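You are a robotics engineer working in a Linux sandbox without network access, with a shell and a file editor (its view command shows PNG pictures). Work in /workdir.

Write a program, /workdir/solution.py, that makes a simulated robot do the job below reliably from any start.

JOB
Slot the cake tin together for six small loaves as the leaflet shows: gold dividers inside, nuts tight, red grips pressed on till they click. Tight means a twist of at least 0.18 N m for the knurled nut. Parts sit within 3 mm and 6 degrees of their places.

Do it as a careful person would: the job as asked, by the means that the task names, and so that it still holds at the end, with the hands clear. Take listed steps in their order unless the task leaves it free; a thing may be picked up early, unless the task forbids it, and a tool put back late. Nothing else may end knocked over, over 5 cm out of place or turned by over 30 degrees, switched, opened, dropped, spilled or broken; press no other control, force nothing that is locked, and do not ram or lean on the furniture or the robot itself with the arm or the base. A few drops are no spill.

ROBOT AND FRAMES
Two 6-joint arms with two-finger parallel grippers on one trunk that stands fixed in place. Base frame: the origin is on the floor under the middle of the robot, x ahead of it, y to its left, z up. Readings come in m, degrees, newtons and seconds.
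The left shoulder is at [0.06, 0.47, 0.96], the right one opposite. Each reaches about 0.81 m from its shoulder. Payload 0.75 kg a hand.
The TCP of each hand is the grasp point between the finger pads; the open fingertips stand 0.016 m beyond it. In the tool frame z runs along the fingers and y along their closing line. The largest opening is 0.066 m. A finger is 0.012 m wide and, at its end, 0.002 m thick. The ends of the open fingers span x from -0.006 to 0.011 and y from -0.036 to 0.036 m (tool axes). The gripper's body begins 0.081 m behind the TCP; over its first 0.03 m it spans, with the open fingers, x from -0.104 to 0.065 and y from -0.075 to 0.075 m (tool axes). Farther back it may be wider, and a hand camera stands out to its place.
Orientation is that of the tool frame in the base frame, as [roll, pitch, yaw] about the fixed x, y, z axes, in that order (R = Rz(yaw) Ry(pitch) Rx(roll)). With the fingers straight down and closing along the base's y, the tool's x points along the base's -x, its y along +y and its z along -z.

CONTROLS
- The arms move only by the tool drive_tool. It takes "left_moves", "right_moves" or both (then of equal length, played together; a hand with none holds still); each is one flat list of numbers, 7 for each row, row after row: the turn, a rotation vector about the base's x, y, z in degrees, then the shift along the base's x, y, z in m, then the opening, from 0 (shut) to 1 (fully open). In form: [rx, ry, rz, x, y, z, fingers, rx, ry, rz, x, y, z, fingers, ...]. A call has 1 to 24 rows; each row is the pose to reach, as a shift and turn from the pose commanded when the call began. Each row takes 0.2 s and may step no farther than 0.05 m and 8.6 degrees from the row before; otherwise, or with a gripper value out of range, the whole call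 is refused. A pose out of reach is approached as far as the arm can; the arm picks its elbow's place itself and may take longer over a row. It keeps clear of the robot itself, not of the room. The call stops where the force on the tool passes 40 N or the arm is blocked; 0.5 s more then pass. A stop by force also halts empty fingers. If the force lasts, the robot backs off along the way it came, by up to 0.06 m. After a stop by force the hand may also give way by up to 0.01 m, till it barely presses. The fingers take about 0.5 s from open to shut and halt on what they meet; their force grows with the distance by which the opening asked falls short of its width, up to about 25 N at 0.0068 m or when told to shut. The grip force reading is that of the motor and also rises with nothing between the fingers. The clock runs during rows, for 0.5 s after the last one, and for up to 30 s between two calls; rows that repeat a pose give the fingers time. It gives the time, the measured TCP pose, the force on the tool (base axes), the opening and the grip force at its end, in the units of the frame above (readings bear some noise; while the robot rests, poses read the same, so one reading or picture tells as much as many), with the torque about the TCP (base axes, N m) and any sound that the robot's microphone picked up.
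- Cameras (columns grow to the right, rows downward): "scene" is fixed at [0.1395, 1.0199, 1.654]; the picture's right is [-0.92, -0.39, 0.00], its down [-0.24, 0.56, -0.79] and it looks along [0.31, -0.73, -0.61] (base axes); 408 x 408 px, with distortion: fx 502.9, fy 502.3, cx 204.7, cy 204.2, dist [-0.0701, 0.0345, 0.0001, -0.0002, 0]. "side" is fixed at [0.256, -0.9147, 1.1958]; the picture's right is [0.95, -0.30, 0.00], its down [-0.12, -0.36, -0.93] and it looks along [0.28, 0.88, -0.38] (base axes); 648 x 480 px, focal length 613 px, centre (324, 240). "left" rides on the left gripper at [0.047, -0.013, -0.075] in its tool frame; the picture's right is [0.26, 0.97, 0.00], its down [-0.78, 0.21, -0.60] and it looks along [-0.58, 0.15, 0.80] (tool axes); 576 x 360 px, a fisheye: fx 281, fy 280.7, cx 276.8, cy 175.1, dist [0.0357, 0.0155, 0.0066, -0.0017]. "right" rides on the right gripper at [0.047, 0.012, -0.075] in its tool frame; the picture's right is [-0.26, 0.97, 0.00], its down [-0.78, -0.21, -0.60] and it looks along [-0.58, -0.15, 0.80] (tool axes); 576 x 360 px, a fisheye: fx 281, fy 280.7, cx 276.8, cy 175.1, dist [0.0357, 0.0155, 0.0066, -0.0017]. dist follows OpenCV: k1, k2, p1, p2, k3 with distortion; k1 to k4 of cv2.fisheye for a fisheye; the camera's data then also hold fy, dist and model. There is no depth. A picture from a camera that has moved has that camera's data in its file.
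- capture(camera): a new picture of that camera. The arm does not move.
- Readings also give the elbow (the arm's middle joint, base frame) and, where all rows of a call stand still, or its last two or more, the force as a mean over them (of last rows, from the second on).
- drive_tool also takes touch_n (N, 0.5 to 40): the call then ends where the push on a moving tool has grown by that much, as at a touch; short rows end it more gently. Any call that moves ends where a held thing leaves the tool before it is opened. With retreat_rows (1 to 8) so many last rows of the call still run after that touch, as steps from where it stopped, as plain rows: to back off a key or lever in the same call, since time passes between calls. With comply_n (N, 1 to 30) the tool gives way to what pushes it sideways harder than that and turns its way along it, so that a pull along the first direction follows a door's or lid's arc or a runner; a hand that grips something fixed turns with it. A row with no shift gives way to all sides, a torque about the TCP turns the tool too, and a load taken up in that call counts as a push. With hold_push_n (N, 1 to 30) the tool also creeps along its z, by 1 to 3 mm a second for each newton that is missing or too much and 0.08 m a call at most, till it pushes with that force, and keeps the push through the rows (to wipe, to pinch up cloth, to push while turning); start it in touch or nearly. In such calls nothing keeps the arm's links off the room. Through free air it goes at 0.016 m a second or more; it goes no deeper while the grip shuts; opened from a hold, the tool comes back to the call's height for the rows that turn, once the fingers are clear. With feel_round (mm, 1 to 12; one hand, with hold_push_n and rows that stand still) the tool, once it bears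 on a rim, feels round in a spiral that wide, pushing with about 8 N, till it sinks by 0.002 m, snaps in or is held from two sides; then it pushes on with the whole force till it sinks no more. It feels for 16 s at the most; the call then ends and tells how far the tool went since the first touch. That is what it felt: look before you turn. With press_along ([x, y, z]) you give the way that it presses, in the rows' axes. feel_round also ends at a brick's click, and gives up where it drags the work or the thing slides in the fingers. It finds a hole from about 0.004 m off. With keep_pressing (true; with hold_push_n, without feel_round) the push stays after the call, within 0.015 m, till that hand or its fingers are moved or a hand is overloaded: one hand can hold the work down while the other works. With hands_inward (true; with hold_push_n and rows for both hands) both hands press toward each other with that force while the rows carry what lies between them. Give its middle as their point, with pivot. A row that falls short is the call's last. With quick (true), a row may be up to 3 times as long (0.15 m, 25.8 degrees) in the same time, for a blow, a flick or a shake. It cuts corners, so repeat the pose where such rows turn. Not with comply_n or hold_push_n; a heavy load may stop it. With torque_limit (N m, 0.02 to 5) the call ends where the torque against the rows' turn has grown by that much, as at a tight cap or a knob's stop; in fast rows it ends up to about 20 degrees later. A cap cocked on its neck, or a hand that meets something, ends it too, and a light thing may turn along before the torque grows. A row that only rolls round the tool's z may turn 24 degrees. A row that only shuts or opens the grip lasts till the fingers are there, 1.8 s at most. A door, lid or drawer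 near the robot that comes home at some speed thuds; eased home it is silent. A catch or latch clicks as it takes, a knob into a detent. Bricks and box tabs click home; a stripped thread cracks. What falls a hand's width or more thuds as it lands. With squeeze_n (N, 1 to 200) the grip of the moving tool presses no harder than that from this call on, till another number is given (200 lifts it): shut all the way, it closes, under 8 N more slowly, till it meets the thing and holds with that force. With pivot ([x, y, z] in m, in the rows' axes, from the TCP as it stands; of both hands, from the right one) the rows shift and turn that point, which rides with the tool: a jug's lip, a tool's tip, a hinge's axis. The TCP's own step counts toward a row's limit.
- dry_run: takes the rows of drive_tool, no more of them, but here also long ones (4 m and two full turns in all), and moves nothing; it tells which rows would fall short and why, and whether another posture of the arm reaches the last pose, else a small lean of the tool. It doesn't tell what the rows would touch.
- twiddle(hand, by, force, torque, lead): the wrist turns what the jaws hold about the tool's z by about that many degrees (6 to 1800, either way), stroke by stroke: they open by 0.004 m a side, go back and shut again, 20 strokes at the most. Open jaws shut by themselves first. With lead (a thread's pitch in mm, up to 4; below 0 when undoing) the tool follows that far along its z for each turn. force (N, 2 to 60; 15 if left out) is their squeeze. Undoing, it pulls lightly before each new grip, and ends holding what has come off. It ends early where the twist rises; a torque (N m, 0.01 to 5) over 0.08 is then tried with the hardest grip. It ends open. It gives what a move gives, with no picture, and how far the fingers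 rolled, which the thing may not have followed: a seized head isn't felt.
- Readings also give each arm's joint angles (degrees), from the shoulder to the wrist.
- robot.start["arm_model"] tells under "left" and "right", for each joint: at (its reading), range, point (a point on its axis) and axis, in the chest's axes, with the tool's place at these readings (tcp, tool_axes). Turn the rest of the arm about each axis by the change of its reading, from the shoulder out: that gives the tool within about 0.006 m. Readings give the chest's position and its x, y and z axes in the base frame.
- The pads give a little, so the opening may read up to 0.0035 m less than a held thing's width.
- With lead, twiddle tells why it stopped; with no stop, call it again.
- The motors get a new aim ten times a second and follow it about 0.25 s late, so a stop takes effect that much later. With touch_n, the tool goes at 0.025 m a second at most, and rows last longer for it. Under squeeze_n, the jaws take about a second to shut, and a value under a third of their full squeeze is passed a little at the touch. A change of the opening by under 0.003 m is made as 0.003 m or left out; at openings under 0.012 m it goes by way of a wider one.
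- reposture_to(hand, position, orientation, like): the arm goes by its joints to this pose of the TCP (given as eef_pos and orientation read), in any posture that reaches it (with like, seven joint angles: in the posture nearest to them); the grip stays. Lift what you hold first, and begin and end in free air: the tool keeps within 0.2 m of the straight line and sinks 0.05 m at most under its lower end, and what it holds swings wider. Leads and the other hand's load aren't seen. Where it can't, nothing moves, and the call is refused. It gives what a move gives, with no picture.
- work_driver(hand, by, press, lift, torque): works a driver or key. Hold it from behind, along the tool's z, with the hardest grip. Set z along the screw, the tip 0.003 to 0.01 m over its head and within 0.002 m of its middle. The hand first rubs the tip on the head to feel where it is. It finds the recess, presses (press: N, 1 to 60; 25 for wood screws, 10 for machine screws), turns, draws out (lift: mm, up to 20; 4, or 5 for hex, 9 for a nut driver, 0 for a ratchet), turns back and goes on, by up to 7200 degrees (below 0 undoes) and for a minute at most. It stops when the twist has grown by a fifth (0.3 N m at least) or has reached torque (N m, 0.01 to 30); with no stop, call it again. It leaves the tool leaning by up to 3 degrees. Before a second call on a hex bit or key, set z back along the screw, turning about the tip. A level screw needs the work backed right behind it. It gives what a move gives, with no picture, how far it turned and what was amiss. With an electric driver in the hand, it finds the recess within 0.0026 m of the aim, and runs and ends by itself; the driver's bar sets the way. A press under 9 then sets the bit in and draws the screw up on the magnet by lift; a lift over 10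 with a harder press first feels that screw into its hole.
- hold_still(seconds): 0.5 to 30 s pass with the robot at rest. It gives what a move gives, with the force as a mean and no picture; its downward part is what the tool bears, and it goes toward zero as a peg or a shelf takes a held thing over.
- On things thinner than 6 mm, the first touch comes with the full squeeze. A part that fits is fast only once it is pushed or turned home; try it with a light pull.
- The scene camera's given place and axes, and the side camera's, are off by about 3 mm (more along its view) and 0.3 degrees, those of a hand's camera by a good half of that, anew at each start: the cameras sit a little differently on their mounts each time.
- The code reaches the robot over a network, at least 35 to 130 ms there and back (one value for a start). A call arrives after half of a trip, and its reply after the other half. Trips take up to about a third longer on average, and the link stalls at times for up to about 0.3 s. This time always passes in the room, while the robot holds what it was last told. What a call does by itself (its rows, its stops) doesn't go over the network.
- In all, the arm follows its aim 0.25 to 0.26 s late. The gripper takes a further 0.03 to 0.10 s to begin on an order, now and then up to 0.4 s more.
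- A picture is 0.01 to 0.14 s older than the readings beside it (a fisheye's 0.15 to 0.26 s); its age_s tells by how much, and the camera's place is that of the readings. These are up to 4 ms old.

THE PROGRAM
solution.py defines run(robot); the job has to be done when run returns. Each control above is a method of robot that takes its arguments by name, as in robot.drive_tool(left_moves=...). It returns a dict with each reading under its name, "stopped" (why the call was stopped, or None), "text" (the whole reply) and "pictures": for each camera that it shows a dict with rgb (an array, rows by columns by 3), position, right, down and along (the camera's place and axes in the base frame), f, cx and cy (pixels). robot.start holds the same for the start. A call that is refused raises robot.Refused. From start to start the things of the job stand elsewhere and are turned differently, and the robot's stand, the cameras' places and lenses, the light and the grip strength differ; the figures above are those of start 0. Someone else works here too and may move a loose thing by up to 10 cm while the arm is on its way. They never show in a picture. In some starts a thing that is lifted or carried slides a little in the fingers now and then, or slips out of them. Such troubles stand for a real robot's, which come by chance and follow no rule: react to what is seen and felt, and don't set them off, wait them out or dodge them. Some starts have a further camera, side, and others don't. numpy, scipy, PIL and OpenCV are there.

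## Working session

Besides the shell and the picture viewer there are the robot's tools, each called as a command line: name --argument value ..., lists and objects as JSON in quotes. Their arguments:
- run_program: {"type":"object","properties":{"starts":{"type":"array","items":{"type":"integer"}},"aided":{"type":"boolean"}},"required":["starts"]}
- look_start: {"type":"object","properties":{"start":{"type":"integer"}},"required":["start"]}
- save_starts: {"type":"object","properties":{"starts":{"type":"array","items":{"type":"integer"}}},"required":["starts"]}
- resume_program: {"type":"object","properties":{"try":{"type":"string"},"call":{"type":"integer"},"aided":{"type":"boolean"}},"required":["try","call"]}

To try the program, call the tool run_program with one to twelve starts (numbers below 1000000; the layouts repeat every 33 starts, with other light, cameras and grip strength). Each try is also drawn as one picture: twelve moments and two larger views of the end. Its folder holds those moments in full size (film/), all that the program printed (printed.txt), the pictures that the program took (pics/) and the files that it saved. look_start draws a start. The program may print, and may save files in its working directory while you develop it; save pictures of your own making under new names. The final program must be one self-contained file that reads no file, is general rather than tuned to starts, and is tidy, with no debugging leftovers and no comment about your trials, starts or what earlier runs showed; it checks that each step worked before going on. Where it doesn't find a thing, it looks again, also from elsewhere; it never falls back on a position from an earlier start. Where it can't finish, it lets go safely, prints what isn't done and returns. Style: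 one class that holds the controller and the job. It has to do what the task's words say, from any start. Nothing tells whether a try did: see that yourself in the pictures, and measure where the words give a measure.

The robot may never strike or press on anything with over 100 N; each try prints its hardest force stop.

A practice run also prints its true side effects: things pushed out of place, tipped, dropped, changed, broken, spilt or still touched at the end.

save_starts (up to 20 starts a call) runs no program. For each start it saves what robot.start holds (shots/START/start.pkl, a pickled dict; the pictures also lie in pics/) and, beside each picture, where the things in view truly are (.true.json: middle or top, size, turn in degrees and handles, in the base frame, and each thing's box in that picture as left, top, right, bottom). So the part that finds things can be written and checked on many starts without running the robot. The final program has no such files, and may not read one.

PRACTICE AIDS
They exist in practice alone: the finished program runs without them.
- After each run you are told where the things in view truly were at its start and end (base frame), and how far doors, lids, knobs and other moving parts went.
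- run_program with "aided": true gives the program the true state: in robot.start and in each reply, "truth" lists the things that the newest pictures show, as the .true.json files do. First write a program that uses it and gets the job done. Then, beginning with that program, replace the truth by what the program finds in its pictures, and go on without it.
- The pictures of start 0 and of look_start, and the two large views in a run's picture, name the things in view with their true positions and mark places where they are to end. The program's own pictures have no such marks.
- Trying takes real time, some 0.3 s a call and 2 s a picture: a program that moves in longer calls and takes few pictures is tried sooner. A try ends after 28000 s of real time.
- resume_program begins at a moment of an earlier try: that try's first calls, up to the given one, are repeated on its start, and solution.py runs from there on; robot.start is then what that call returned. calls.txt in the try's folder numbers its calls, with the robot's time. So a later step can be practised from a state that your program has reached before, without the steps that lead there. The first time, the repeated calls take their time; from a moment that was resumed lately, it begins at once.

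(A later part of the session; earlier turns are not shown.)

```bash
cd /workdir && cat p4_b_survey.py p4_c_loose.py p4_d_tin.py
```

```text
    # ---- finding things

    def locate(self, node, views, low, high, yaws):
        """Searches a part of the table for the plate or a stand, with the walls that it carries."""
        group = [node] + [wall for wall in self.small.walls + self.large.walls if hangs_on(wall, node)]
        known = [body for body in self.bodies if not hangs_on(body, node)]
        fixed = [view for view in views if view.node.parent is None]
        guesses = []
        for some in [fixed] * bool(fixed) + [[view] for view in views if view.node.parent is not None]:
            for frame, merit in sweep(some, node, group, low, high, yaws, solids_of(known), count=2):
                taken = any(apart(frame, body.local)[0] < 0.18 for body in known if body.parent is None)
                if merit > 3 and not taken and all(apart(frame, other)[0] > 8 * MM for other in guesses):
                    guesses.append(frame)
        before, best = node.local, None
        self.loosen(node, planar(12, 3), anew=True)
        for node.local in guesses:
            result = self.weigh(views, group + known, 6000)
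            count, share = self.evidence(result, node)
            result.frame, result.worth = node.local, result.merit - 0.3 * result.count.sum()
            if count > 30 and share > 0.42 and (best is None or result.worth > best.worth):
                best = result
        node.local = before if best is None else best.frame
        if best is not None:
            self.bodies = known + group + [body for body in without(self.bodies, *known, *group)]
            self.believe(best)
        return best is not None

    def survey(self):
        """Finds the stands and the plate, which way the pegs run and which walls are gold."""
        regions = [(self.small, (0.35, 0.05), (0.72, 0.52), np.arange(-114, -65, 3) * DEG),
                   (self.large, (0.35, -0.55), (0.72, -0.1), np.arange(-24, 25, 3) * DEG),
                   (self.plate, (0.3, -0.25), (0.72, 0.25), np.arange(-45, 45, 3) * DEG)]
        kept = []
        for left, right, lean in (((0.34, 0.3), (0.37, -0.1), -6), ((0.33, 0.1), (0.37, -0.36), -3),
                                  ((0.3, 0.45), (0.3, -0.02), -14), ((0.42, 0.3), (0.42, -0.25), 0)):
            self.fly([(arm, pose((*place, 1.04), hand_axes(0, lean * DEG)))
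                      for arm, place in zip(self.arms, (left, right))], 1.0)
            views = self.views(*self.arms, fixed=True)
            if self.bodies:
                result = self.weigh(views, self.bodies, 6000)
                if result.total > 0.4:
                    self.believe(result)
            for _ in range(2):
                regions = [region for region in regions if not self.locate(region[0], views, *region[1:])]
            if not regions:
                for view in views:
                    view.by_hand, view.node = view.node.parent is not None, make_node(world(view.node))
                kept += views
                if len(kept) > len(views) and self.tell_pegs([view for view in kept if view.by_hand]):
                    break
        else:
            raise RuntimeError("can't make out the " + (regions[0][0].name if regions else "pegs"))
        for stand, golden in ((self.small, 1), (self.large, 2)):
            order = np.argsort(-goldness(kept, stand.walls, solids_of(self.bodies)))
            for rank, index in enumerate(order):
                stand.walls[index].gold = rank < golden
            stand.home = stand.local
        self.front = apply(self.small.local, box_corners(*self.small.shape.boxes[0]))[:, 0].min()
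        # The leaflet leans behind the stands, and the hands keep out of there.
        x, y = self.front + 0.365, (self.small.local + self.large.local)[1, 3] / 2
        self.backdrop = np.array([(x + 0.3 * z, y + side, TABLE + z)
                                  for side in np.linspace(-0.18, 0.18, 19) for z in np.linspace(0, 0.33, 17)])

    def tell_pegs(self, views):
        """Turns the plate's frame so that its x runs along the pegs' rows. False if the pictures don't tell."""
        solids = solids_of(without(self.bodies, self.plate))
        frames = [self.plate.local @ flat(0, 0, 0, angle) for angle in (0, 90 * DEG)]
        found = [peg_darkness(views, frame, solids) for frame in frames]
        dark = [np.mean(values) if values else 0.08 for values in found]
        if not any(found) or abs(dark[0] - dark[1]) < 0.12:
            return False
        self.plate.local = frames[np.argmax(dark)]
        self.loosen(self.plate, planar(1.5, 0.4), anew=True)
        return True

    def confirm(self, node, *arms):
        """Looks at the plate or a stand, and searches for it if it isn't where it was. True if it was there."""
        result = self.look(*arms)
        count, share = self.evidence(result, node)
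        if count > 15 and share > 0.4:
            return True
        place, yaw = node.local[:3, 3], yaw_of(node.local)
        for attempt in range(3):
            if attempt:
                heading = bearing(arms[0], place) + (attempt - 1) * 0.5
                self.fly([(arms[0], self.viewpoint(arms[0], place, 0.3, heading))], CARRY_HEIGHT)
            if self.locate(node, self.views(*arms, fixed=True), place - 0.13, place + 0.13,
                           yaw + np.arange(-42, 43, 3) * DEG):
                return False
        raise RuntimeError(f"can't find the {node.name}")

    def board_edge(self, place):
        """How far a place lies outside the small stand's board, and the heading that leads out over the nearest edge."""
        distance, out = off_board(self.small.local, self.small.shape, place)
        return distance, yaw_of(self.small.local) + np.arctan2(out[1], out[0])

    def supports(self, place, size):
        """The floors on which a thing of this size may lie at a place, and the edge on which it may lean, if any."""
        outside, heading = self.board_edge(place)
        on_plate = np.abs(apply(inverse(self.plate.local), place)[:2]).max() < PLATE_HALF
        floors = [TABLE + BOARD_THICK] * int(outside < 7 * MM) + [TABLE + PLATE_THICK * on_plate] * int(outside > 5 * MM)
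        return floors, heading if -5 * MM < outside < size + 10 * MM else None

    def note_loose(self, view, low=SEARCH_LOW, high=SEARCH_HIGH):
        """Brings the list of loose nuts and grips up to date with a view."""
        others = [body for body in self.bodies if body.parent is not None]
        solids = solids_of(others) + [(self.plate.local, np.array([[(-0.11, -0.11, 0), (0.11, 0.11, 0.1)]]))] * any(
            body.parent is self.plate for body in others)
        eye, found = world(view.node)[:3, 3], []
        for name, shape, spot, fit_part, least in (("nut", NUT, spot_nuts, fit_nut, 0.5),
                                                   ("grip", GRIP, spot_grips, fit_grip, 0.3)):
            for guess in spot(view, solids, low, high):
                result = fit_part([view], guess, *self.supports(guess[:3, 3], shape.points[:, 0].max()), others)
                part = make_node(result.frame, None, shape, name)
                part.flat, part.range = result.flat, length(result.frame[:3, 3] - eye)
                shows = np.isfinite(seen_colours([view], apply(part.local, shape.points), [])).mean()
                fresh = all(apart(part.local, other.local)[0] > 0.015 for other in found)
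                if result.merit > least and shows > 0.85 and fresh:
                    found.append(part)
        for old in self.loose:
            place = world(old)[:3, 3]
            around = place + np.c_[circle(0.02, 6), np.zeros(6)]
            in_sight = (not np.isnan(seen_colours([view], around, solids)).any() and length(place - eye) < 0.3
                        and np.all((low < around[:, :2]) & (around[:, :2] < high)))
            same = [part for part in found if part.name == old.name and length(part.local[:3, 3] - place) < 0.02]
            if same and same[0].range > 1.5 * old.range and apart(same[0].local, world(old))[0] < 6 * MM:
                found = without(found, same[0])
            elif same or in_sight:
                self.loose = without(self.loose, old)
        for part in found:
            if self.board_edge(part.local[:3, 3])[0] < 0:
                hang(part, self.small)
        self.loose += found
        return found

    def parts(self, name):
        return [part for part in self.loose if part.name == name]

    def search_loose(self, wanted, most=None):
        """Looks over the table around the small stand till `wanted` is satisfied with what lies there."""
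        arm = self.left
        arm.opening = OPEN
        for x, y in ((0.11, -0.1), (-0.08, -0.1), (0.19, -0.14), (0, -0.2), (-0.2, -0.05), (0.07, 0.04), (-0.08, 0.05),
                     (0.2, -0.02), (-0.2, -0.18), (0.3, -0.12), (0, -0.08))[:most]:
            self.fly([(arm, self.viewpoint(arm, apply(self.small.local, (x, y, 0)), 0.26))], CARRY_HEIGHT)
            self.note_loose(self.look(arm).views[0])
            if wanted():
                return True
        return False

    # ---- nuts and grips that lie loose

    def holds_at(self, arm, point, depth, opening, headings, leans, *unwanted):
        """The ways of pinching a point for which the hand has reach and room, each with its cost."""
        points, holds = self.obstacles(*unwanted), []
        points = points[length(points - point) < 0.28]
        for heading, lean in product(headings, leans):
            tool = pinch(point, hand_axes(heading, lean * DEG), depth)
            strain = effort(arm, tool)
            if strain <= 1:
                fingers, body = room(tool, opening, points, TABLE + BOARD_THICK)
                if fingers > 1.5 * MM and body > 5 * MM:
                    swing = abs(wrap(heading - bearing(arm, point)))
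                    cost = strain ** 2 + abs(lean) / 60 + swing / 4 + 3 * MM / fingers + 6 * MM / body
                    holds.append(Record(tool=tool, heading=heading, lean=lean, opening=opening, cost=cost))
        return holds

    def part_holds(self, part, leans, by_ends=True):
        """The ways in which the left hand can take a loose nut or grip."""
        frame = world(part)
        place = frame[:3, 3]
        if part.name == "nut":
            width, depth = 2 * NUT_RADIUS, 4 * MM
            headings = np.arange(12) * 30 * DEG if part.flat else self.board_edge(place)[1] + np.array([0, np.pi])
        else:
            width, depth = 2 * GRIP_HALF[0 if by_ends else 1], 5 * MM
            headings = yaw_of(frame) + np.array([0, np.pi]) + by_ends * np.pi / 2
        holds = self.holds_at(self.left, place, depth, width + 0.014, headings, leans, part)
        for hold in holds:
            hold.width, hold.depth = width, depth
        return holds

    def look_again(self, part):
        """Looks at a loose part from where the left hand is. Returns it as now seen, or None if it has gone."""
        place = world(part)[:3, 3]
        view = self.look(self.left).views[0]
        self.loose = without(self.loose, part)
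        same = [seen for seen in self.note_loose(view, place[:2] - 0.045, place[:2] + 0.045)
                if seen.name == part.name and length(world(seen)[:3, 3] - place) < 0.02]
        return same[0] if same else None

    def take(self, part, choose):
        """Takes a loose part with the hold that `choose` picks for it. Returns that hold, or None."""
        arm, hold = self.left, choose(part)
        for _ in range(3):
            if hold is None:
                return None
            arm.opening, planned = OPEN, hold
            self.fly([(arm, shifted(hold.tool, 0.06 * Z))])
            part = self.look_again(part)
            hold = part and choose(part)
            if hold and np.all(np.array(apart(hold.tool, planned.tool)) < (0.012, 20 * DEG)):
                break
        else:
            return None
        arm.opening = hold.opening
        if not self.close_on([(arm, hold.tool)], hold.width):
            self.let_go(hold.opening, arm, height=0.06)
            self.look_again(part)
            return None
        frame = inverse(arm.hand.local) @ world(part)
        self.hold(arm, part, shifted(frame, -frame[1, 3] * Y))
        self.rise(0.03, arm, step=0.015)
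        return hold

    def free_spots(self, part):
        """Places on the small stand's board with the most room around them, and near the left arm."""
        others = [body for body in without(self.bodies + self.loose, part, self.small) if body is not self.left.held]
        points = np.vstack([apply(world(body), body.shape.points) for body in others])[:, :2]
        spots = apply(self.small.local, [(x, y, BOARD_THICK) for x in np.linspace(-0.105, 0.105, 8)
                                         for y in np.linspace(-0.13, -0.03, 5)])
        merit = [min(length(points - spot[:2]).min(), 0.055) - 0.15 * max(length(spot - self.left.shoulder), 0.5)
                 for spot in spots]
        return spots[np.argsort(merit)[::-1][:6]]

    def move_part(self, part):
        """Moves a loose part to a free spot on the board; a grip is also rolled towards standing on its slot."""
        leans = range(0, 49, 8) if part.name == "nut" else range(-36, 49, 6)

        def choose(seen):
            holds = self.part_holds(seen, leans)
            if not holds:
                return None
            height = 0.011 if seen.name == "grip" else NUT_HALF
            puts = [put for spot in self.free_spots(seen) for put in self.holds_at(
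                self.left, spot + height * Z, holds[0].depth, holds[0].opening,
                bearing(self.left, spot) + np.arange(-90, 91, 45) * DEG, leans, seen)]
            pairs = [(hold.cost + put.cost + roll_cost(seen, put.tool @ inverse(hold.tool) @ world(seen)), hold, put)
                     for hold in holds for put in puts]
            if not pairs:
                return None
            _, hold, hold.put = min(pairs, key=lambda pair: pair[0])
            return hold

        hold = self.take(part, choose)
        if hold is not None:
            self.set_down(self.left, hold.put.tool, hold.opening)
        return hold is not None

    def set_down(self, arm, tool, opening):
        """Sets the held nut or grip on the board, with the hand near this pose, and sees how it has come to lie."""
        part = arm.held
        low = apply(tool @ inverse(arm.hand.local) @ world(part), part.shape.points)[:, 2].min()
        tool = shifted(tool, (TABLE + BOARD_THICK + MM - low) * Z)
        self.fly([(arm, shifted(tool, 0.024 * Z))])
        self.lower(arm, tool)
        hang(part, self.small)
        self.let_go(opening, arm, height=0.06)
        self.fingers(OPEN, arm)
        self.look_again(part)

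    def fetch(self, name, choose):
        """Takes a nut or a grip in a way that `choose` accepts, after finding or moving one where that is needed."""
        for attempt in range(12):
            if not self.parts(name) and not self.search_loose(lambda: self.parts(name)):
                raise RuntimeError(f"can't find another {name}")
            parts = sorted(self.parts(name), key=lambda part: roll_cost(part, world(part)))
            ready = [(hold.cost, part) for part, hold in zip(parts, map(choose, parts)) if hold]
            if not ready:
                self.move_part(parts[attempt // 3 % len(parts)])
            elif hold := self.take(min(ready, key=lambda pair: pair[0])[1], choose):
                return hold
        raise RuntimeError(f"can't get hold of a {name}")

    def install(self, part):
        """Notes that a loose part has become a part of the tin."""
        hang(part, self.plate)
        self.loose = without(self.loose, part)
        self.bodies.append(part)

    # ---- turning the tin

    def corner_tracks(self, arm, frames):
        """The ways in which a hand can follow a stud or a nut through these poses of the plate, and how far."""
        others, tracks = self.obstacles(*(body for body in self.bodies if hangs_on(body, self.plate))), []
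        floor = TABLE + WALL_HIGH * any(wall.parent is self.plate for wall in self.small.walls)
        for corner in self.corners:
            points = [apply(frame, corner.place + (NUT_SEAT + MM) * Z) for frame in frames]
            # On a nut the hand turns with the tin but keeps a little clockwise of it, which can only tighten.
            turns = [wrap(yaw_of(frame) - yaw_of(frames[0])) for frame in frames]
            headings = [bearing(arm, points[0]) + angle - 0.08 * abs(angle) if corner.nut else bearing(arm, point)
                        for angle, point in zip(turns, points)]
            for lean, swing in product(range(0, 51, 10), range(-100, 61, 20) if corner.nut else (-25, 0, 25)):
                tools = [pinch(point, hand_axes(heading + swing * DEG, lean * DEG), 4.5 * MM)
                         for point, heading in zip(points, headings)]
                strains = []
                for tool in tools:
                    if effort(arm, tool) > 1 or min(room(tool, 0.04, others, floor)) < 5 * MM:
                        break
                    strains.append(effort(arm, tool))
                if len(strains) > 1:
                    cost = max(strains) ** 2 + lean / 50 + abs(swing) / 100 + bool(corner.nut)
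                    tracks.append(Record(corner=corner, tools=np.array(tools), count=len(strains), cost=cost))
        return tracks

    def plan_turn(self, frames):
        """A track for each hand, such that the two take the tin as far as they can through these poses."""
        plans = []
        for left, right in product(*(self.corner_tracks(arm, frames) for arm in self.arms)):
            clear = (hands_gap(left.tools, right.tools) > 0.015) & (left.tools[:, 1, 3] > right.tools[:, 1, 3] - 0.03)
            count = min(left.count, right.count, [*clear, False].index(False))
            if count > 1:
                plans.append((count, -left.cost - right.cost, (left, right)))
        if not plans:
            raise RuntimeError("can't get both hands on the tin")
        count, _, pair = max(plans, key=lambda plan: plan[:2])
        for track in pair:
            track.tools = track.tools[:count]
        return pair

    def turn_tin(self, goal):
        """Slides the tin to a pose with both hands, each pinching a stud or a nut."""
        for _ in range(7):
            distance, angle = apart(self.plate.local, goal)
            if distance < 8 * MM and angle < 5 * DEG:
                return
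            start = self.plate.local
            shares = np.linspace(0, 1, int(max(distance / 0.012, angle / (6 * DEG))) + 3)
            frames = [pose(between(start, goal, min(1, 2 * share))[:3, 3], between(start, goal, share)) for share in shares]
            pair = self.plan_turn(frames)
            for arm, track in zip(self.arms, pair):
                arm.opening = 0.044 if track.corner.nut else 0.026
            self.fly([(arm, shifted(track.tools[0], 0.055 * Z)) for arm, track in zip(self.arms, pair)])
            if not self.confirm(self.plate, *self.arms) or apart(self.plate.local, start)[0] > 8 * MM:
                continue
            tracks = [[self.plate.local @ inverse(start) @ tool for tool in track.tools] for track in pair]
            openings = [arm.opening for arm in self.arms]
            widths = [2 * (NUT_RADIUS if track.corner.nut else STUD_RADIUS) for track in pair]
            if self.close_on([(arm, tools[0]) for arm, tools in zip(self.arms, tracks)], widths, 14):
                before = self.hand_line()
                self.drive({arm.side: self.route(arm, tools[1:], 0.016) for arm, tools in zip(self.arms, tracks)}, contact=True)
                self.plate.local = self.hand_line() @ inverse(before) @ self.plate.local
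                self.loosen(self.plate, planar(3, 1.5))
            self.let_go(openings, *self.arms, height=0.06)
            for stand in (self.small, self.large):
                self.loosen(stand, planar(1.5, 0.5))
            self.confirm(self.plate, *self.arms)
        raise RuntimeError("the tin doesn't follow the hands")

    def hand_line(self):
        """The level frame between the two hands' pads."""
        a, b = (apply(arm.hand.local, PAD) for arm in self.arms)
        return flat(*(a + b)[:2] / 2, 0, np.arctan2(*(a - b)[1::-1]))

    def tin_places(self):
        """Places beside the small stand at which the tin can turn, from the nearest to the farthest."""
        side = apply(self.small.local, (self.small.shape.boxes[0, 1, 0], 0, 0))[1]
        return [(max(self.front + back, 0.385), side - SWEEP, TABLE) for back in (0.01, 0.035, 0.06)]

    def present(self, tasks, strain):
        """Turns the tin, where needed, till the left hand can do one of the tasks, and returns that one."""
        for attempt in range(4):
            ready = [task for task in tasks if strain(self.plate.local, task) <= 1]
            if ready:
                return ready[0]
            choices = []
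            for place, angle in product(self.tin_places(), range(-170, 171, 10)):
                frame = flat(*place, yaw_of(self.plate.local) + angle * DEG)
                strains = np.array([strain(frame, task) for task in tasks])
                gain = np.interp(strains, (0.5, 0.85, 1, 3), (1, 0.8, 0.1, 0)).sum()
                choices.append((gain - abs(angle) / 250 - apart(frame, self.plate.local)[0], frame))
            self.turn_tin(max(choices, key=lambda choice: choice[0])[1])
        raise RuntimeError("can't turn the tin to where the hand reaches")

    def work_pose(self):
        """A pose for the tin in which each arm works along one set of walls."""
        choices = []
        for place, yaw in product(self.tin_places(), range(-60, -34, 5)):
            frame = flat(*place, yaw * DEG)
            cost = sum(self.wall_hold(arm, wall, [frame @ seat]).cost for arm, wall, seat in (
                (self.left, self.small.walls[0], wall_seat(LONG_ROWS[0], False)),
                (self.left, self.small.walls[0], wall_seat(LONG_ROWS[-1], False)),
                (self.right, self.large.walls[0], wall_seat(CROSS_ROWS[0], True)),
                (self.right, self.large.walls[0], wall_seat(CROSS_ROWS[-1], True))))
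            choices.append((cost + abs(yaw + 45) / 100 + 6 * max(0, self.front + 0.04 - place[0]), frame))
        return facing(min(choices, key=lambda choice: choice[0])[1], yaw_of(self.plate.local))

    def make_room(self, work):
        """Clears the table where the tin is going to turn, and where the small stand may have to slide."""
        self.search_loose(lambda: len(self.parts("nut")) >= 4 and len(self.parts("grip")) >= 2, 4)
        centres = np.linspace(self.plate.local[:2, 3], work[:2, 3], 5)
        slide = self.stand_slide(work)

        def in_the_way(part):
            points = apply(world(part), part.shape.points[::4])
            ahead = min(self.board_edge(point - share * slide)[0] for point in points for share in (0, 0.5, 1))
            return (part.parent is None or not part.flat) and (
                length(centres - points[:, None, :2]).min() < SWEEP + 0.01 or (slide.any() and ahead < 8 * MM))

        for _ in range(10):
            blocking = [part for part in self.loose if in_the_way(part)]
            if not blocking:
                break
            self.move_part(blocking[0])
        self.park(self.left)
        short = SWEEP + 3 * MM - off_board(self.large.local, self.large.shape, work[:3, 3])[0]
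        if short > 4 * MM:
            self.slide_stand(self.right, self.large, self.large.walls[1], -min(short, 0.04) * self.large.local[:3, 1])
```

```bash
cd /workdir && cat p4_e_walls.py p4_f_nuts.py p4_g_grips.py p4_h_job.py
```

```text
    # ---- walls

    def wall_hold(self, arm, wall, frames, surroundings=()):
        """The best hold, in its own frame, of a wall that is to be at these poses, with these points around it."""
        crossing = wall.shape is CROSS_WALL
        choices = []
        for offset, lean, heading in product((-60, -45, -30, -18, 18, 30, 45) if crossing else (-60, -45, -15, 0, 15, 45),
                                             range(0, 41, 8), (0, np.pi)):
            hold = flat(0, 0, 0, heading) @ pinch((offset * MM, 0, WALL_HIGH - 8 * MM), hand_axes(0, lean * DEG), 9 * MM)
            tools = [frame @ hold for frame in frames]
            strain = max(effort(arm, tool) for tool in tools + [shifted(tools[-1], 0.075 * Z), shifted(tools[0], 0.02 * Z)])
            swing = max(abs(wrap(yaw_of(frame) + heading - bearing(arm, frame[:3, 3]))) for frame in frames)
            cost = strain ** 2 + 10 * max(0, strain - 1) + (offset / 50) ** 2 + lean / 80 + swing / 5
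            choices.append(Record(tool=hold, strain=strain, cost=cost, tools=tools))
        for choice in sorted(choices, key=lambda choice: choice.cost):
            if all(min(room(tool, WALL_OPENING, points, TABLE)) > 6 * MM for tool, points in zip(choice.tools, surroundings)):
                return choice
        raise RuntimeError("no room to hold a wall")

    def pinch_wall(self, arm, wall, goal, around_goal):
        """Shuts a hand on a wall's top edge, in a way that also suits the pose to which the wall is to go."""
        for _ in range(4):
            seen = world(wall)
            hold = self.wall_hold(arm, wall, [seen, goal], [self.obstacles(wall), around_goal]).tool
            arm.opening = WALL_OPENING
            self.fly([(arm, shifted(seen @ hold, 0.05 * Z))])
            if self.confirm(wall.parent, arm) and apart(world(wall), seen)[0] < 0.015:
                if self.close_on([(arm, world(wall) @ hold)], 2 * MM):
                    return
                self.let_go(WALL_OPENING, arm, height=0.06)
                self.loosen(wall.parent, planar(3, 1))
        raise RuntimeError("can't get hold of a wall")

    def slide_stand(self, arm, stand, wall, shift):
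        """Slides a stand over the table by one of its walls."""
        self.pinch_wall(arm, wall, shifted(world(wall), shift), self.backdrop)
        before, give = arm.hand.local, 3 * MM * unit(shift)
        self.go([(arm, shifted(before, shift + give))], 3 * MM, 8 * MM, rounds=3)
        stand.local = shifted(stand.local, (arm.hand.local - before)[:3, 3] * (1, 1, 0) - give)
        self.loosen(stand, planar(4, 2))
        self.let_go(WALL_OPENING, arm, height=0.06)
        self.confirm(stand, arm)

    def stand_slide(self, tin):
        """How far the small stand has to come nearer for the left hand to take its farthest wall."""
        wall = self.small.walls[-1]
        seat = facing(tin @ wall_seat(self.far_first(LONG_ROWS, False, tin)[0], False), yaw_of(world(wall)))
        for distance in (0, *np.arange(0.02, 0.11, 0.01)):
            shift = -distance * self.small.local[:3, 1]
            if self.wall_hold(self.left, wall, [shifted(world(wall), shift), seat]).strain < 0.97:
                break
        return shift

    @staticmethod
    def far_first(rows, crossing, tin):
        return sorted(rows, key=lambda row: -(tin @ wall_seat(row, crossing))[0, 3])

    def lift_wall(self, arm, wall, seat):
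        self.pinch_wall(arm, wall, self.plate.local @ seat, self.obstacles(wall))
        frame = inverse(arm.hand.local) @ world(wall)
        # The pads have squared the wall up between them.
        grasped = apply(inverse(frame), PAD) * (1, 0, 1)
        square = turn(np.cross(frame[:3, 1], np.sign(frame[1, 1]) * Y)) @ frame[:3, :3]
        self.hold(arm, wall, pose(PAD - square @ grasped, square))
        self.loosen(wall, spread(0, 0), anew=True)
        self.rise(0.03, arm, step=8 * MM)
        self.rise(0.06, arm, step=0.02)

    def see_held(self, arm):
        """Looks how a held part sits in the fingers, allowing for more slip till it is found."""
        views = self.views(*self.arms)
        self.loosen(self.plate, planar(0.7, 0.2))
        for slip in (1, 3, 9):
            self.loosen(arm.pad, slip * spread((0.7, 0, 0.7), (0, 0.7, 0)))
            result = self.weigh(views, self.bodies + [arm.held] * (arm.held.name != "wall"), 1500 * slip)
            count, share = self.evidence(result, arm.pad)
            if count > 8 and share > 0.5 and self.evidence(result, self.plate)[1] > 0.4:
                self.believe(result)
                return
        raise RuntimeError(f"can't see the {arm.held.name} in the hand")

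    def tool_for(self, arm, seat):
        """The tool pose that brings the held part to a place on the plate."""
        return self.plate.local @ seat @ inverse(world(arm.held)) @ arm.hand.local

    def bring_over(self, arm, tool, target, height, heading=None):
        """Carries the held part to a height above a tool pose, while the other hand watches the target."""
        watcher = self.other(arm)
        watcher.opening = OPEN
        poses = [shifted(tool, rise * Z) for rise in (0, 0.06, 0.12)]
        self.fly([(watcher, self.viewpoint(watcher, target, 0.27, heading, 45, poses))], CARRY_HEIGHT)
        self.fly([(arm, shifted(tool, height * Z))], CARRY_HEIGHT)

    def lower_wall(self, arm, wall, seat):
        """Lowers the held wall into its seat, setting it straight before each narrow place. Returns the height left."""
        goal = self.plate.local @ seat
        heading = yaw_of(facing(goal @ flat(0, 0, 0, np.pi / 2), bearing(self.other(arm), goal[:3, 3])))
        self.bring_over(arm, self.tool_for(arm, seat), goal[:3, 3] + 0.06 * Z, 0.098, heading)
        gates = [0.084, 0.074, 0.039] if wall.shape is CROSS_WALL else [0.084, 0.02]
        for _ in range(len(gates) + 2):
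            self.see_held(arm)
            tool = self.tool_for(arm, seat)
            height = gates.pop(0)
            self.go([(arm, within_reach(arm, shifted(tool, height * Z)))], 0.9 * MM, 0.012, rounds=4)
            if gates and gates[0] > 0.07:
                continue
            end = gates[0] + 4 * MM if gates else 0
            left = self.lower(arm, shifted(tool, end * Z))
            if left > 4 * MM:
                gates.insert(0, left + end + 6 * MM)
            elif not gates:
                break
        return (arm.hand.local - tool)[2, 3]

    def seat_error(self, wall, seat, *arms):
        """Looks at a wall in the tin. Returns the largest distance of its corners from their places."""
        self.look(*arms)
        return length(apply(wall.local, wall.shape.points) - apply(seat, wall.shape.points)).max()

    def place_wall(self, arm, wall, row):
        seat = wall_seat(row, wall.shape is CROSS_WALL)
        seat = inverse(self.plate.local) @ facing(self.plate.local @ seat, yaw_of(world(wall)))
        for _ in range(4):
            self.lift_wall(arm, wall, seat)
            left = self.lower_wall(arm, wall, seat)
            hang(wall, self.plate)
            if left < 4 * MM:
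                wall.local = shifted(seat, (wall.local - seat)[:3, 3] @ seat[:3, 0] * seat[:3, 0])
            self.loosen(wall, spread((1.5, 0.6, 2 + left / MM / 2), (1, 0.7, 0.3)), anew=True)
            self.let_go(0.016, arm, height=0.06)
            if self.seat_error(wall, seat, *self.arms) < 2.4 * MM:
                return
        raise RuntimeError("a wall doesn't go into its place")

    # ---- nuts

    def stud_tool(self, frame, corner, height=NUT_SEAT):
        """The upright tool pose that holds a nut at a height on a stud."""
        place = apply(frame, corner.place + (height + NUT_HOLD) * Z)
        return pose(place, hand_axes(bearing(self.left, place)))

    def choose_nut_hold(self, nut):
        holds = self.part_holds(nut, (0,)) if nut.flat else []
        for hold in holds:
            hold.tool = pose(world(nut)[:3, 3] + NUT_HOLD * Z, hold.tool)
        return min(holds, key=lambda hold: hold.cost, default=None)

    def roll(self, arm, angle, step, **options):
        """Turns the last joint alone to an angle."""
        while True:
            count = int(abs(angle - arm.aim[5]) / step) + 1
            aims = np.linspace(arm.aim, np.r_[arm.aim[:5], angle], count + 1)[1:]
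            reply = self.send({arm.side: aims[:24]}, True, **options)
            if reply["stopped"] or count <= 24:
                return reply

    def set_nut(self, corner):
        """Sets the held nut on a stud. True if it has sunk on to the thread."""
        arm, nut = self.left, self.left.held
        tool = self.stud_tool(self.plate.local, corner, NUT_START) @ flat(0, 0, 0, -100 * DEG)
        self.bring_over(arm, tool, tool[:3, 3] - 0.02 * Z, 0.024)
        for height in (0.014, 0.007, 0.008, 0.008):
            self.see_held(arm)
            miss = apply(self.plate.local, corner.place + NUT_START * Z) - world(nut)[:3, 3]
            tool = shifted(arm.hand.local, miss)
            tool = pose(tool[:3, 3], turn(np.cross(tool[:3, 2], -Z)) @ tool[:3, :3])
            self.go([(arm, shifted(tool, height * Z))], 0.7 * MM, 0.012)
            if height < 0.01:
                left = self.lower(arm, shifted(tool, -3 * MM * Z), 6 * MM) - 3 * MM
                if abs(left) < 2.2 * MM:
                    return True
        return False

    def regrip(self, corner, height, squeeze):
        """Opens the fingers round a nut on its stud, turns them back, and shuts them on it again."""
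        arm = self.left
        self.fingers(NUT_OPENING, arm)
        self.roll(arm, -STROKE, 23 * DEG)
        goal = pose(self.stud_tool(self.plate.local, corner, height)[:3, 3], arm.hand.local)
        if apart(goal, arm.hand.local)[0] > 1.3 * MM:
            self.go([(arm, goal)], 1.1 * MM, rounds=3)
        self.fingers(0, arm, squeeze=squeeze)
        if abs(arm.gap - 0.025) > 4 * MM:
            raise RuntimeError("the nut isn't between the fingers")

    def screw_down(self, corner):
        """Runs the nut down with a light grip, then tightens it slowly. True once the twist has been reached."""
        arm, height = self.left, NUT_START
        self.fingers(0, arm, squeeze=LIGHT_SQUEEZE)
        for _ in range(10):
            height = max(NUT_SEAT, height - (STROKE - arm.joints[5]) / (2 * np.pi) * PITCH)
            reply = self.roll(arm, STROKE, 23 * DEG, torque_limit=RUN_TWIST)
            self.report("run", reply)
            if reply["stopped"]:
                break
            self.regrip(corner, height, LIGHT_SQUEEZE)
        for _ in range(4):
            self.regrip(corner, height, 200)
            reply = self.roll(arm, STROKE, 4 * DEG, torque_limit=TIGHT_TWIST)
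            self.report("tight", reply)
            if reply["stopped"]:
                return True
        return False

    def fit_nut_on(self, corner):
        arm = self.left
        self.fetch("nut", self.choose_nut_hold)
        if not self.set_nut(corner):
            raise RuntimeError("a nut doesn't go on to its stud")
        corner.nut, arm.held = arm.held, None
        self.install(corner.nut)
        corner.nut.local = pose(corner.place + NUT_SEAT * Z)
        corner.tight = self.screw_down(corner)
        self.let_go(NUT_OPENING, arm, height=0.06)
        self.loosen(self.plate, planar(3, 1.5))
        self.confirm(self.plate, *self.arms)

    # ---- grips

    def grip_tools(self, frame, row):
        """Tool poses, by their lean, that hold a grip in its place on a side wall."""
        seat = frame @ grip_seat(row)
        heading = yaw_of(facing(seat, bearing(self.left, seat[:3, 3])))
        return {lean: pinch(seat[:3, 3], hand_axes(heading, lean * DEG), 5 * MM) for lean in range(0, 41, 8)}

    def grip_strain(self, frame, row):
        """How awkward it is to press on a grip there; it takes the table under that place to bear the push."""
        overhang = self.front - 0.035 - apply(frame, (0, row, 0))[0]
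        return max(1 + overhang / 0.04, min(effort(self.left, shifted(tool, 0.02 * Z)) + lean / 150
                                            for lean, tool in self.grip_tools(frame, row).items()))

    def choose_grip_hold(self, grip, row):
        if not grip.flat or world(grip)[2, 2] < 0.9:
            return None
        strains = {lean: effort(self.left, shifted(tool, 0.02 * Z))
                   for lean, tool in self.grip_tools(self.plate.local, row).items()}
        holds = self.part_holds(grip, [lean for lean in strains if strains[lean] <= 1], by_ends=False)
        return min(holds, key=lambda hold: hold.cost + 2 * strains[hold.lean] ** 2, default=None)

    def press(self, arm, tool):
        """Pushes down towards a pose in small steps, till there is a click or the push is as firm as it may be."""
        for depth in np.arange(0, 0.06, 5 * MM):
            reply = self.drive({arm.side: [joints_for(arm, shifted(tool, -depth * Z))]}, contact=True)
            self.report("press", reply)
            if "click" in reply["text"].lower():
                return True
            if reply["stopped"] or reply[arm.side + "_ft_force"][2] > 33:
                break
            tool = shifted(tool, 0.6 * (self.press_at - arm.hand.local)[:3, 3] * (1, 1, 0))
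        return False

    def fit_grip_on(self, row):
        arm = self.left
        hold = self.fetch("grip", lambda grip: self.choose_grip_hold(grip, row))
        grip = arm.held
        along = np.sign(grip_seat(row)[:3, 0] @ self.plate.local[:3, :3].T @ self.grip_tools(self.plate.local, row)[0][:3, 0]
                        * (world(grip)[:3, 0] @ arm.hand.local[:3, 0]))
        seat = grip_seat(row) @ flat(0, 0, 0, np.pi * (along < 0))
        tool = self.tool_for(arm, seat)
        self.bring_over(arm, tool, apply(self.plate.local, seat[:3, 3]), 0.04)
        for height in (0.026, 0.018):
            self.see_held(arm)
            tool = self.tool_for(arm, seat)
            self.go([(arm, shifted(tool, height * Z))], 0.8 * MM, 0.012)
        self.lower(arm, tool, 6 * MM)
        self.press_at = tool
        clicked = self.press(arm, tool)
        self.go([(arm, arm.hand.local)])
        self.install(grip)
        self.let_go(hold.opening, arm, height=0.06)
        self.look(*self.arms)
        return clicked

    # ---- the steps of the leaflet

    def prepare(self):
        self.survey()
        work = self.work_pose()
        self.make_room(work)
        self.turn_tin(work)

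    def long_walls(self):
        self.park(self.right)
        silver = [wall for wall in self.small.walls[::-1] if not wall.gold]
        gold = next(wall for wall in self.small.walls if wall.gold)
        slide = self.stand_slide(self.plate.local)
        if slide.any():
            self.slide_stand(self.left, self.small, self.small.walls[0], slide)
        for wall, row in zip(silver, self.far_first(LONG_ROWS[::2], False, self.plate.local)):
            self.place_wall(self.left, wall, row)
        back = (self.small.home - self.small.local)[:3, 3]
        if length(back) > 0.042:
            self.slide_stand(self.left, self.small, gold, back - 0.034 * unit(back))
        self.place_wall(self.left, gold, LONG_ROWS[1])

    def cross_walls(self):
        self.park(self.left)
        for golden, rows in ((False, CROSS_ROWS[::3]), (True, CROSS_ROWS[1:3])):
            walls = [wall for wall in self.large.walls[::-1] if wall.gold == golden]
            for wall, row in zip(walls, self.far_first(rows, True, self.plate.local)):
                self.place_wall(self.right, wall, row)

    def nuts(self):
        while bare := [corner for corner in self.corners if not corner.tight]:
            self.fit_nut_on(self.present(bare, lambda frame, corner: effort(
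                self.left, self.stud_tool(frame, corner, NUT_START + 0.015))))

    def grips(self):
        rows = list(LONG_ROWS[::2])
        while rows:
            row = self.present(rows, self.grip_strain)
            self.fit_grip_on(row)
            rows.remove(row)
```

```bash
cd /workdir && cat devwrap.py s2.py s3.py mk.sh rv.py sim.py
```

```text
# ---- dev only
import pickle, glob, os
np.set_printoptions(precision=1, suppress=True, linewidth=200)
class Proxy:
    def __init__(self, robot): self.r=robot; self.start=robot.start; self.n=0; self.truth=robot.start.get('truth') or []; self.clock=robot.start.get('clock',0); self.last=None; self.log=[]
    def __getattr__(self, name):
        def call(**k):
            r=getattr(self.r,name)(**k); self.n+=1; self.last=name
            if r.get('truth') and name=='capture': self.truth=r['truth']
            self.clock=r.get('clock',self.clock)
            if name!='capture': self.reply=r
            if r.get('stopped'): print('   [stop] %.0fs'%self.clock, r['stopped'][:100])
            if 'sound' in r.get('text','').lower() or 'hear' in r.get('text','').lower(): print('   [sound] %.0fs'%self.clock,{k:v for k,v in r.items() if 'sound' in k or 'hear' in k})
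            return r
        return call
TRUE={'floor plate':('tin floor plate',),'small stand':('small wall stand',),'large stand':('large wall stand',),'wall':('side wall','end wall','middle divider','cross divider'),'nut':('knurled nut',),'grip':('tin grip',)}
class Dev(TinFitter):
    def err(self,node):
        F=world(node); c=apply(F,(0,0,{'wall':0.035,'floor plate':0.042,'small stand':0.014,'large stand':0.014}.get(node.name,0)))
        T=[t for t in self.robot.truth if t['name'] in TRUE[node.name]]
        if not T: return '?'
        t=min(T,key=lambda t:length(t['centre']-c)); per=np.pi/2 if node.name=='floor plate' else np.pi
        return '%s y%.1f t%d'%((c-t['centre'])/MM,wrap(yaw_of(F)-t['yaw']*DEG,per)/DEG,t['tilt'])
    def look(self,*arms):
        r=TinFitter.look(self,*arms)
        if VERBOSE: print('   look %d %s %.2f n%d strain %.1f'%(self.robot.n,''.join(a.side[0] for a in arms),r.total,r.count.sum(),r.strain),' '.join('%d'%(100*s) if c>8 else '-' for s,c in zip(r.share,r.count)))
        if KEEP: self.robot.log.append(dict(n=self.robot.n,views=[(v.shot,world(v.node),v.free>0.5,v.solids) for v in r.views],bodies=[(world(b),b.name,b.shape) for b in self.bodies],truth=self.robot.truth))
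        return r
    def say(self,*a): print('%4.0fs #%d'%(self.robot.clock,self.robot.n),*a)
    def report(self,what,r):
        a=self.left; self.say('  ',what,'q6 %.0f'%(a.joints[5]/DEG),'tcp',a.hand.local[:3,3]/MM,'F',np.array(r['left_ft_force']),'M',100*np.array(r['left_wrist_torque']),'gap %.1f'%(a.gap/MM),r['left_grip_force'])
    def see_held(self,arm):
        TinFitter.see_held(self,arm)
        if VERBOSE: self.say(' held',self.err(arm.held),'| plate',self.err(self.plate),'| pad',(step_of(arm.pad.local)-np.r_[PAD,0,0,0])/spread(1,1))
        return ok
    def lower_wall(self,arm,wall,seat):
        left=TinFitter.lower_wall(self,arm,wall,seat); self.say(' lowered left %.1f'%(left/MM),'F',np.array(self.robot.reply[arm.side+'_ft_force'])); return left
    def seat_error(self,wall,seat,*arms):
        e=TinFitter.seat_error(self,wall,seat,*arms); self.say(' seat err %.1f'%(e/MM),step_of(inverse(seat)@wall.local)/spread(1,1),'true',self.err(wall),'| plate',self.err(self.plate)); return e
    def close_on(self,goals,width,squeeze=200):
        ok=TinFitter.close_on(self,goals,width,squeeze)
        if VERBOSE or not ok: self.say(' close',ok,[(a.side[0],'%.1f'%(a.gap/MM),(a.hand.local-g)[:3,3]/MM) for a,g in goals])
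        return ok
    def slide_stand(self,arm,stand,wall,shift):
        b=stand.local; TinFitter.slide_stand(self,arm,stand,wall,shift); self.say('slid',stand.name,shift/MM,'got',(stand.local-b)[:2,3]/MM,'%.1f'%(wrap(yaw_of(stand.local)-yaw_of(b))/DEG),self.err(wall))
    def turn_tin(self,goal):
        TinFitter.turn_tin(self,goal); self.say('turned',goal[:2,3]/MM,'%.0f'%(yaw_of(goal)/DEG),'off',(self.plate.local-goal)[:2,3]/MM,'%.1f'%(wrap(yaw_of(self.plate.local)-yaw_of(goal))/DEG),self.err(self.plate))
    def move_part(self,part):
        self.say('move',part.name,world(part)[:3,3]/MM,self.err(part)); ok=TinFitter.move_part(self,part); self.say(' moved',ok,[(world(p)[:3,3]/MM,self.err(p)) for p in self.loose[-1:]]); return ok
    def checkpoint(self,index):
        if self.robot.last!='drive_tool': self.fingers(self.left.opening,self.left)
        state={k:v for k,v in self.__dict__.items() if k!='robot'}
        pickle.dump((index,state,self.robot.n),open('ck_%.2f.pkl'%self.robot.clock,'wb'))
        print('== checkpoint %d call %d t=%.0f'%(index,self.robot.n,self.robot.clock))
def run(robot):
    proxy=Proxy(robot); index=0
    if robot.start.get('clock',0)<1: job=Dev(proxy)
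    else:
        f=max(glob.glob('/workdir/runs/*/ck_%.2f.pkl'%robot.start['clock']),key=os.path.getmtime)
        index,state,proxy.n=pickle.load(open(f,'rb')); job=Dev.__new__(Dev); job.__dict__.update(state); job.robot=proxy; print('resumed',f,index)
        for a in job.arms: a.bias=getattr(a,'bias',np.zeros(6))
        for n in job.bodies+job.loose: n.shape=next(k for k in (PLATE,LONG_WALL,CROSS_WALL,SMALL_STAND,LARGE_STAND,NUT,GRIP) if k.lines.shape==n.shape.lines.shape and k.boxes.shape==n.shape.boxes.shape)
    try: script(job,index)
    except Exception:
        pickle.dump((index,{k:v for k,v in job.__dict__.items() if k!='robot'},proxy.n),open('ck_9999.pkl','wb')); raise
    finally:
        if KEEP: pickle.dump(proxy.log,open('log.pkl','wb'))
        print('end calls',proxy.n,'t',proxy.clock)
VERBOSE=True; KEEP=False
def script(j,index):
    for k,step in enumerate((j.prepare,j.long_walls,j.cross_walls)):
        if k>=index: step(); j.checkpoint(k+1)
    j.park(*j.arms)
VERBOSE=True; KEEP=False
def script(j,index):
    c=j.present(j.corners, lambda frame, corner: effort(j.left, j.stud_tool(frame, corner, NUT_START + 0.015)))
    j.fit_nut_on(c)
    print([t for t in j.robot.truth if 'nut' in t['name']])
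    j.checkpoint(4)
#!/bin/bash
# mk.sh script.py -> dev solution ; mk.sh -> final solution
cd /workdir
if [ -n "$1" ]; then cat p[1-4]_*.py devwrap.py $1 > solution.py; else cat p[1-5]_*.py > solution.py; fi
python -m pyflakes solution.py 2>/dev/null | head; python -c "import ast;ast.parse(open('/workdir/solution.py').read())"; wc -l solution.py
import pickle,sys,glob,json,os
exec(''.join(open(f).read() for f in sorted(glob.glob('/workdir/p[1-4]_*.py'))))
from mont import mont
from truthutil import truth
_d=open('/workdir/dev.py').read(); exec(_d[_d.index('def draw'):])
np.set_printoptions(precision=4,suppress=True,linewidth=200)
def job_of(run,k=-1):
    fs=sorted(glob.glob(f'/workdir/runs/{run}/ck_*.pkl'),key=lambda f:float(f.split('ck_')[1][:-4]))
    index,state,n=pickle.load(open(fs[k],'rb')); j=TinFitter.__new__(TinFitter); j.__dict__.update(state); return j
def shot_of(run,name):
    s=json.load(open(f'/workdir/runs/{run}/pics/{name}.json')); s['rgb']=cv2.imread(f'/workdir/runs/{run}/pics/{name}.png')[...,::-1].copy(); return s
def view_of(j,run,name):
    s=shot_of(run,name); j.robot=Record(capture=lambda camera:dict(pictures={camera:s})); return j.hand_view(j.left if 'left' in name else j.right)
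exec(open('/workdir/mock.py').read())
_d=open('/workdir/dev.py').read(); exec(_d[_d.index('def scene_from_truth'):_d.index('def start')])
find_mount=lambda shot,gap,given:given
class Sim(TinFitter):
    """belief = truth, no pictures; checks plans and clearances"""
    def setup(self,s):
        self.s=s; self.T=truth(s); self.notes=[]; self.robot.watch=self.watch; self.worst={}; self.stage=''
    def say(self,t): self.notes.append(t)
    def survey(self):
        plate,small,large,walls=scene_from_truth(self.T)
        self.plate.local,self.small.local,self.large.local=plate.local,small.local,large.local
        self.bodies=[self.small,*self.small.walls,self.large,*self.large.walls,self.plate]
        for w,g in zip(self.small.walls+self.large.walls,(0,1,0,1,0,1,0)): w.gold=bool(g)
        self.small.home,self.large.home=small.local,large.local
        src=open('/workdir/p4_b_survey.py').read(); src=src[src.index('        self.front ='):src.index('    def tell_pegs')]
        import textwrap; exec(textwrap.dedent(src),globals(),dict(self=self)) if 0 else exec('def f(self):\n'+src+'\nf(self)',dict(globals(),self=self))
        for t in self.T:
            if 'nut' in t['name'] or 'grip' in t['name']:
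                nut='nut' in t['name']; c=np.array(t['centre']); tilt=t['tilt']*DEG; out,h=self.board_edge(c)
                if nut: A=turn(h*Z)@turn(tilt*Y)
                else: A=turn(t['yaw']*DEG*Z)@turn(tilt*X)
                p=make_node(pose(c,A),None,NUT if nut else GRIP,'nut' if nut else 'grip'); p.flat=t['tilt']%90<3 or t['tilt']%90>87; p.range=0.2
                if out<0: hang(p,self.small)
                self.loose.append(p)
    def look(self,*a): return None
    def report(self,*a): pass
    def set_nut(self,c): TinFitter.set_nut(self,c); self.say('nut%.1f'%effort(self.left,self.stud_tool(self.plate.local,c))); return True
    def screw_down(self,c):
        try: TinFitter.screw_down(self,c)
        except RuntimeError: pass
        return True
    def press(self,arm,tool): self.say('press(%.0f,%.1f)'%(angle_between(tool[:3,2],-Z)/DEG,effort(arm,tool))); return True
    def views(self,*a,**k): return []
    def confirm(self,*a): return True
    def see_held(self,*a): return True
    def search_loose(self,wanted,most=None): return wanted()
    def look_again(self,part):
        if part.parent is self.small and getattr(part,'dropped',0):
            F=world(part); tilt=angle_between(F[:3,2],Z)/DEG
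            if part.name=='nut': F=flat(*F[:2,3],TABLE+BOARD_THICK+NUT_HALF)
            else:
                q=0 if tilt<33 else 2 if tilt>147 else np.sign(F[2,1])
                F=flat(*F[:2,3],TABLE+BOARD_THICK+GRIP_HALF[2-int(q%2)],yaw_of(F))@pose(axes=turn(q*np.pi/2*X))
                self.say('roll%.0f'%tilt)
            part.local=inverse(self.small.local)@F; part.flat=True; part.dropped=0
        return part
    def set_down(self,arm,*a): arm.held.dropped=1; self.say('move_'+arm.held.name); return TinFitter.set_down(self,arm,*a)
    def close_on(self,goals,width,squeeze=200):
        TinFitter.close_on(self,goals,width,squeeze)
        for a,g in goals:
            d=apart(a.hand.local,g)
            if d[0]>2*MM: self.say('MISS%.0f'%(d[0]/MM))
        return True
    def wall_hold(self,*a):
        h=TinFitter.wall_hold(self,*a); self.last=h; return h
    def lift_wall(self,arm,wall,seat):
        TinFitter.lift_wall(self,arm,wall,seat); h=self.last
        self.say('%s(%.0f,%.0f,%.1f)'%(arm.side[0],apply(h.tool,PAD)[0]/MM,angle_between(h.tool[:3,2],-Z)/DEG,h.strain))
    def slide_stand(self,arm,stand,wall,shift): self.say('slide_%s%.0f'%(stand.name[0],length(shift)/MM)); TinFitter.slide_stand(self,arm,stand,wall,shift)
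    def plan_turn(self,frames):
        p=TinFitter.plan_turn(self,frames); self.say('turn%d/%d'%(len(p[0].tools),len(frames))+''.join('n' for t in p if t.corner.nut)); return p
    def watch(self,h,tool,q,gap):
        arm=self.left if h=='left' else self.right; o=self.other(arm); ot=forward(o,self.robot.q[o.side])[0]
        def low(k,v):
            if v<self.worst.get(k,(1,))[0]: self.worst[k]=(v,'/'.join([f.name for f in traceback.extract_stack() if f.name not in ('<module>','trial','watch','low','drive_tool','send','drive')][-3:])+' '+h[0]+str(tool[:3,3].round(2))+str(ot[:3,3].round(2) if k!='body' else ''))
        low('hands',hands_gap(tool,ot)+0.004)
        P=self.obstacles(); n=len(self.backdrop); low('body',room(tool,gap,P[:-n],TABLE)[1]); low('easel',room(tool,gap,P[-n:],0)[1])
        if arm.held is not None and arm.held.name=='wall':
            P=apply(tool@inverse(arm.hand.local)@world(arm.held),arm.held.shape.points); low('wall-hand',min(room(ot,OPEN,P,0)))
def trial(s,steps):
    r=Mock(s,False); j=Sim(r); j.setup(s); t=time.time()
    try:
        for j.stage in steps: getattr(j,j.stage)()
    except RuntimeError as e: j.say('FAIL %s: %s'%(j.stage,e))
    print(s,'cpu%.0f t%.0f n%d'%(time.time()-t,r.clock,r.n),' '.join(j.notes),{k:'%.0f@%s'%(v[0]/MM,v[1]) for k,v in j.worst.items() if v[0]<0.004},flush=True)
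    return j
if __name__=='__main__':
    for s in map(int,sys.argv[2:]): trial(s,sys.argv[1].split(','))
```

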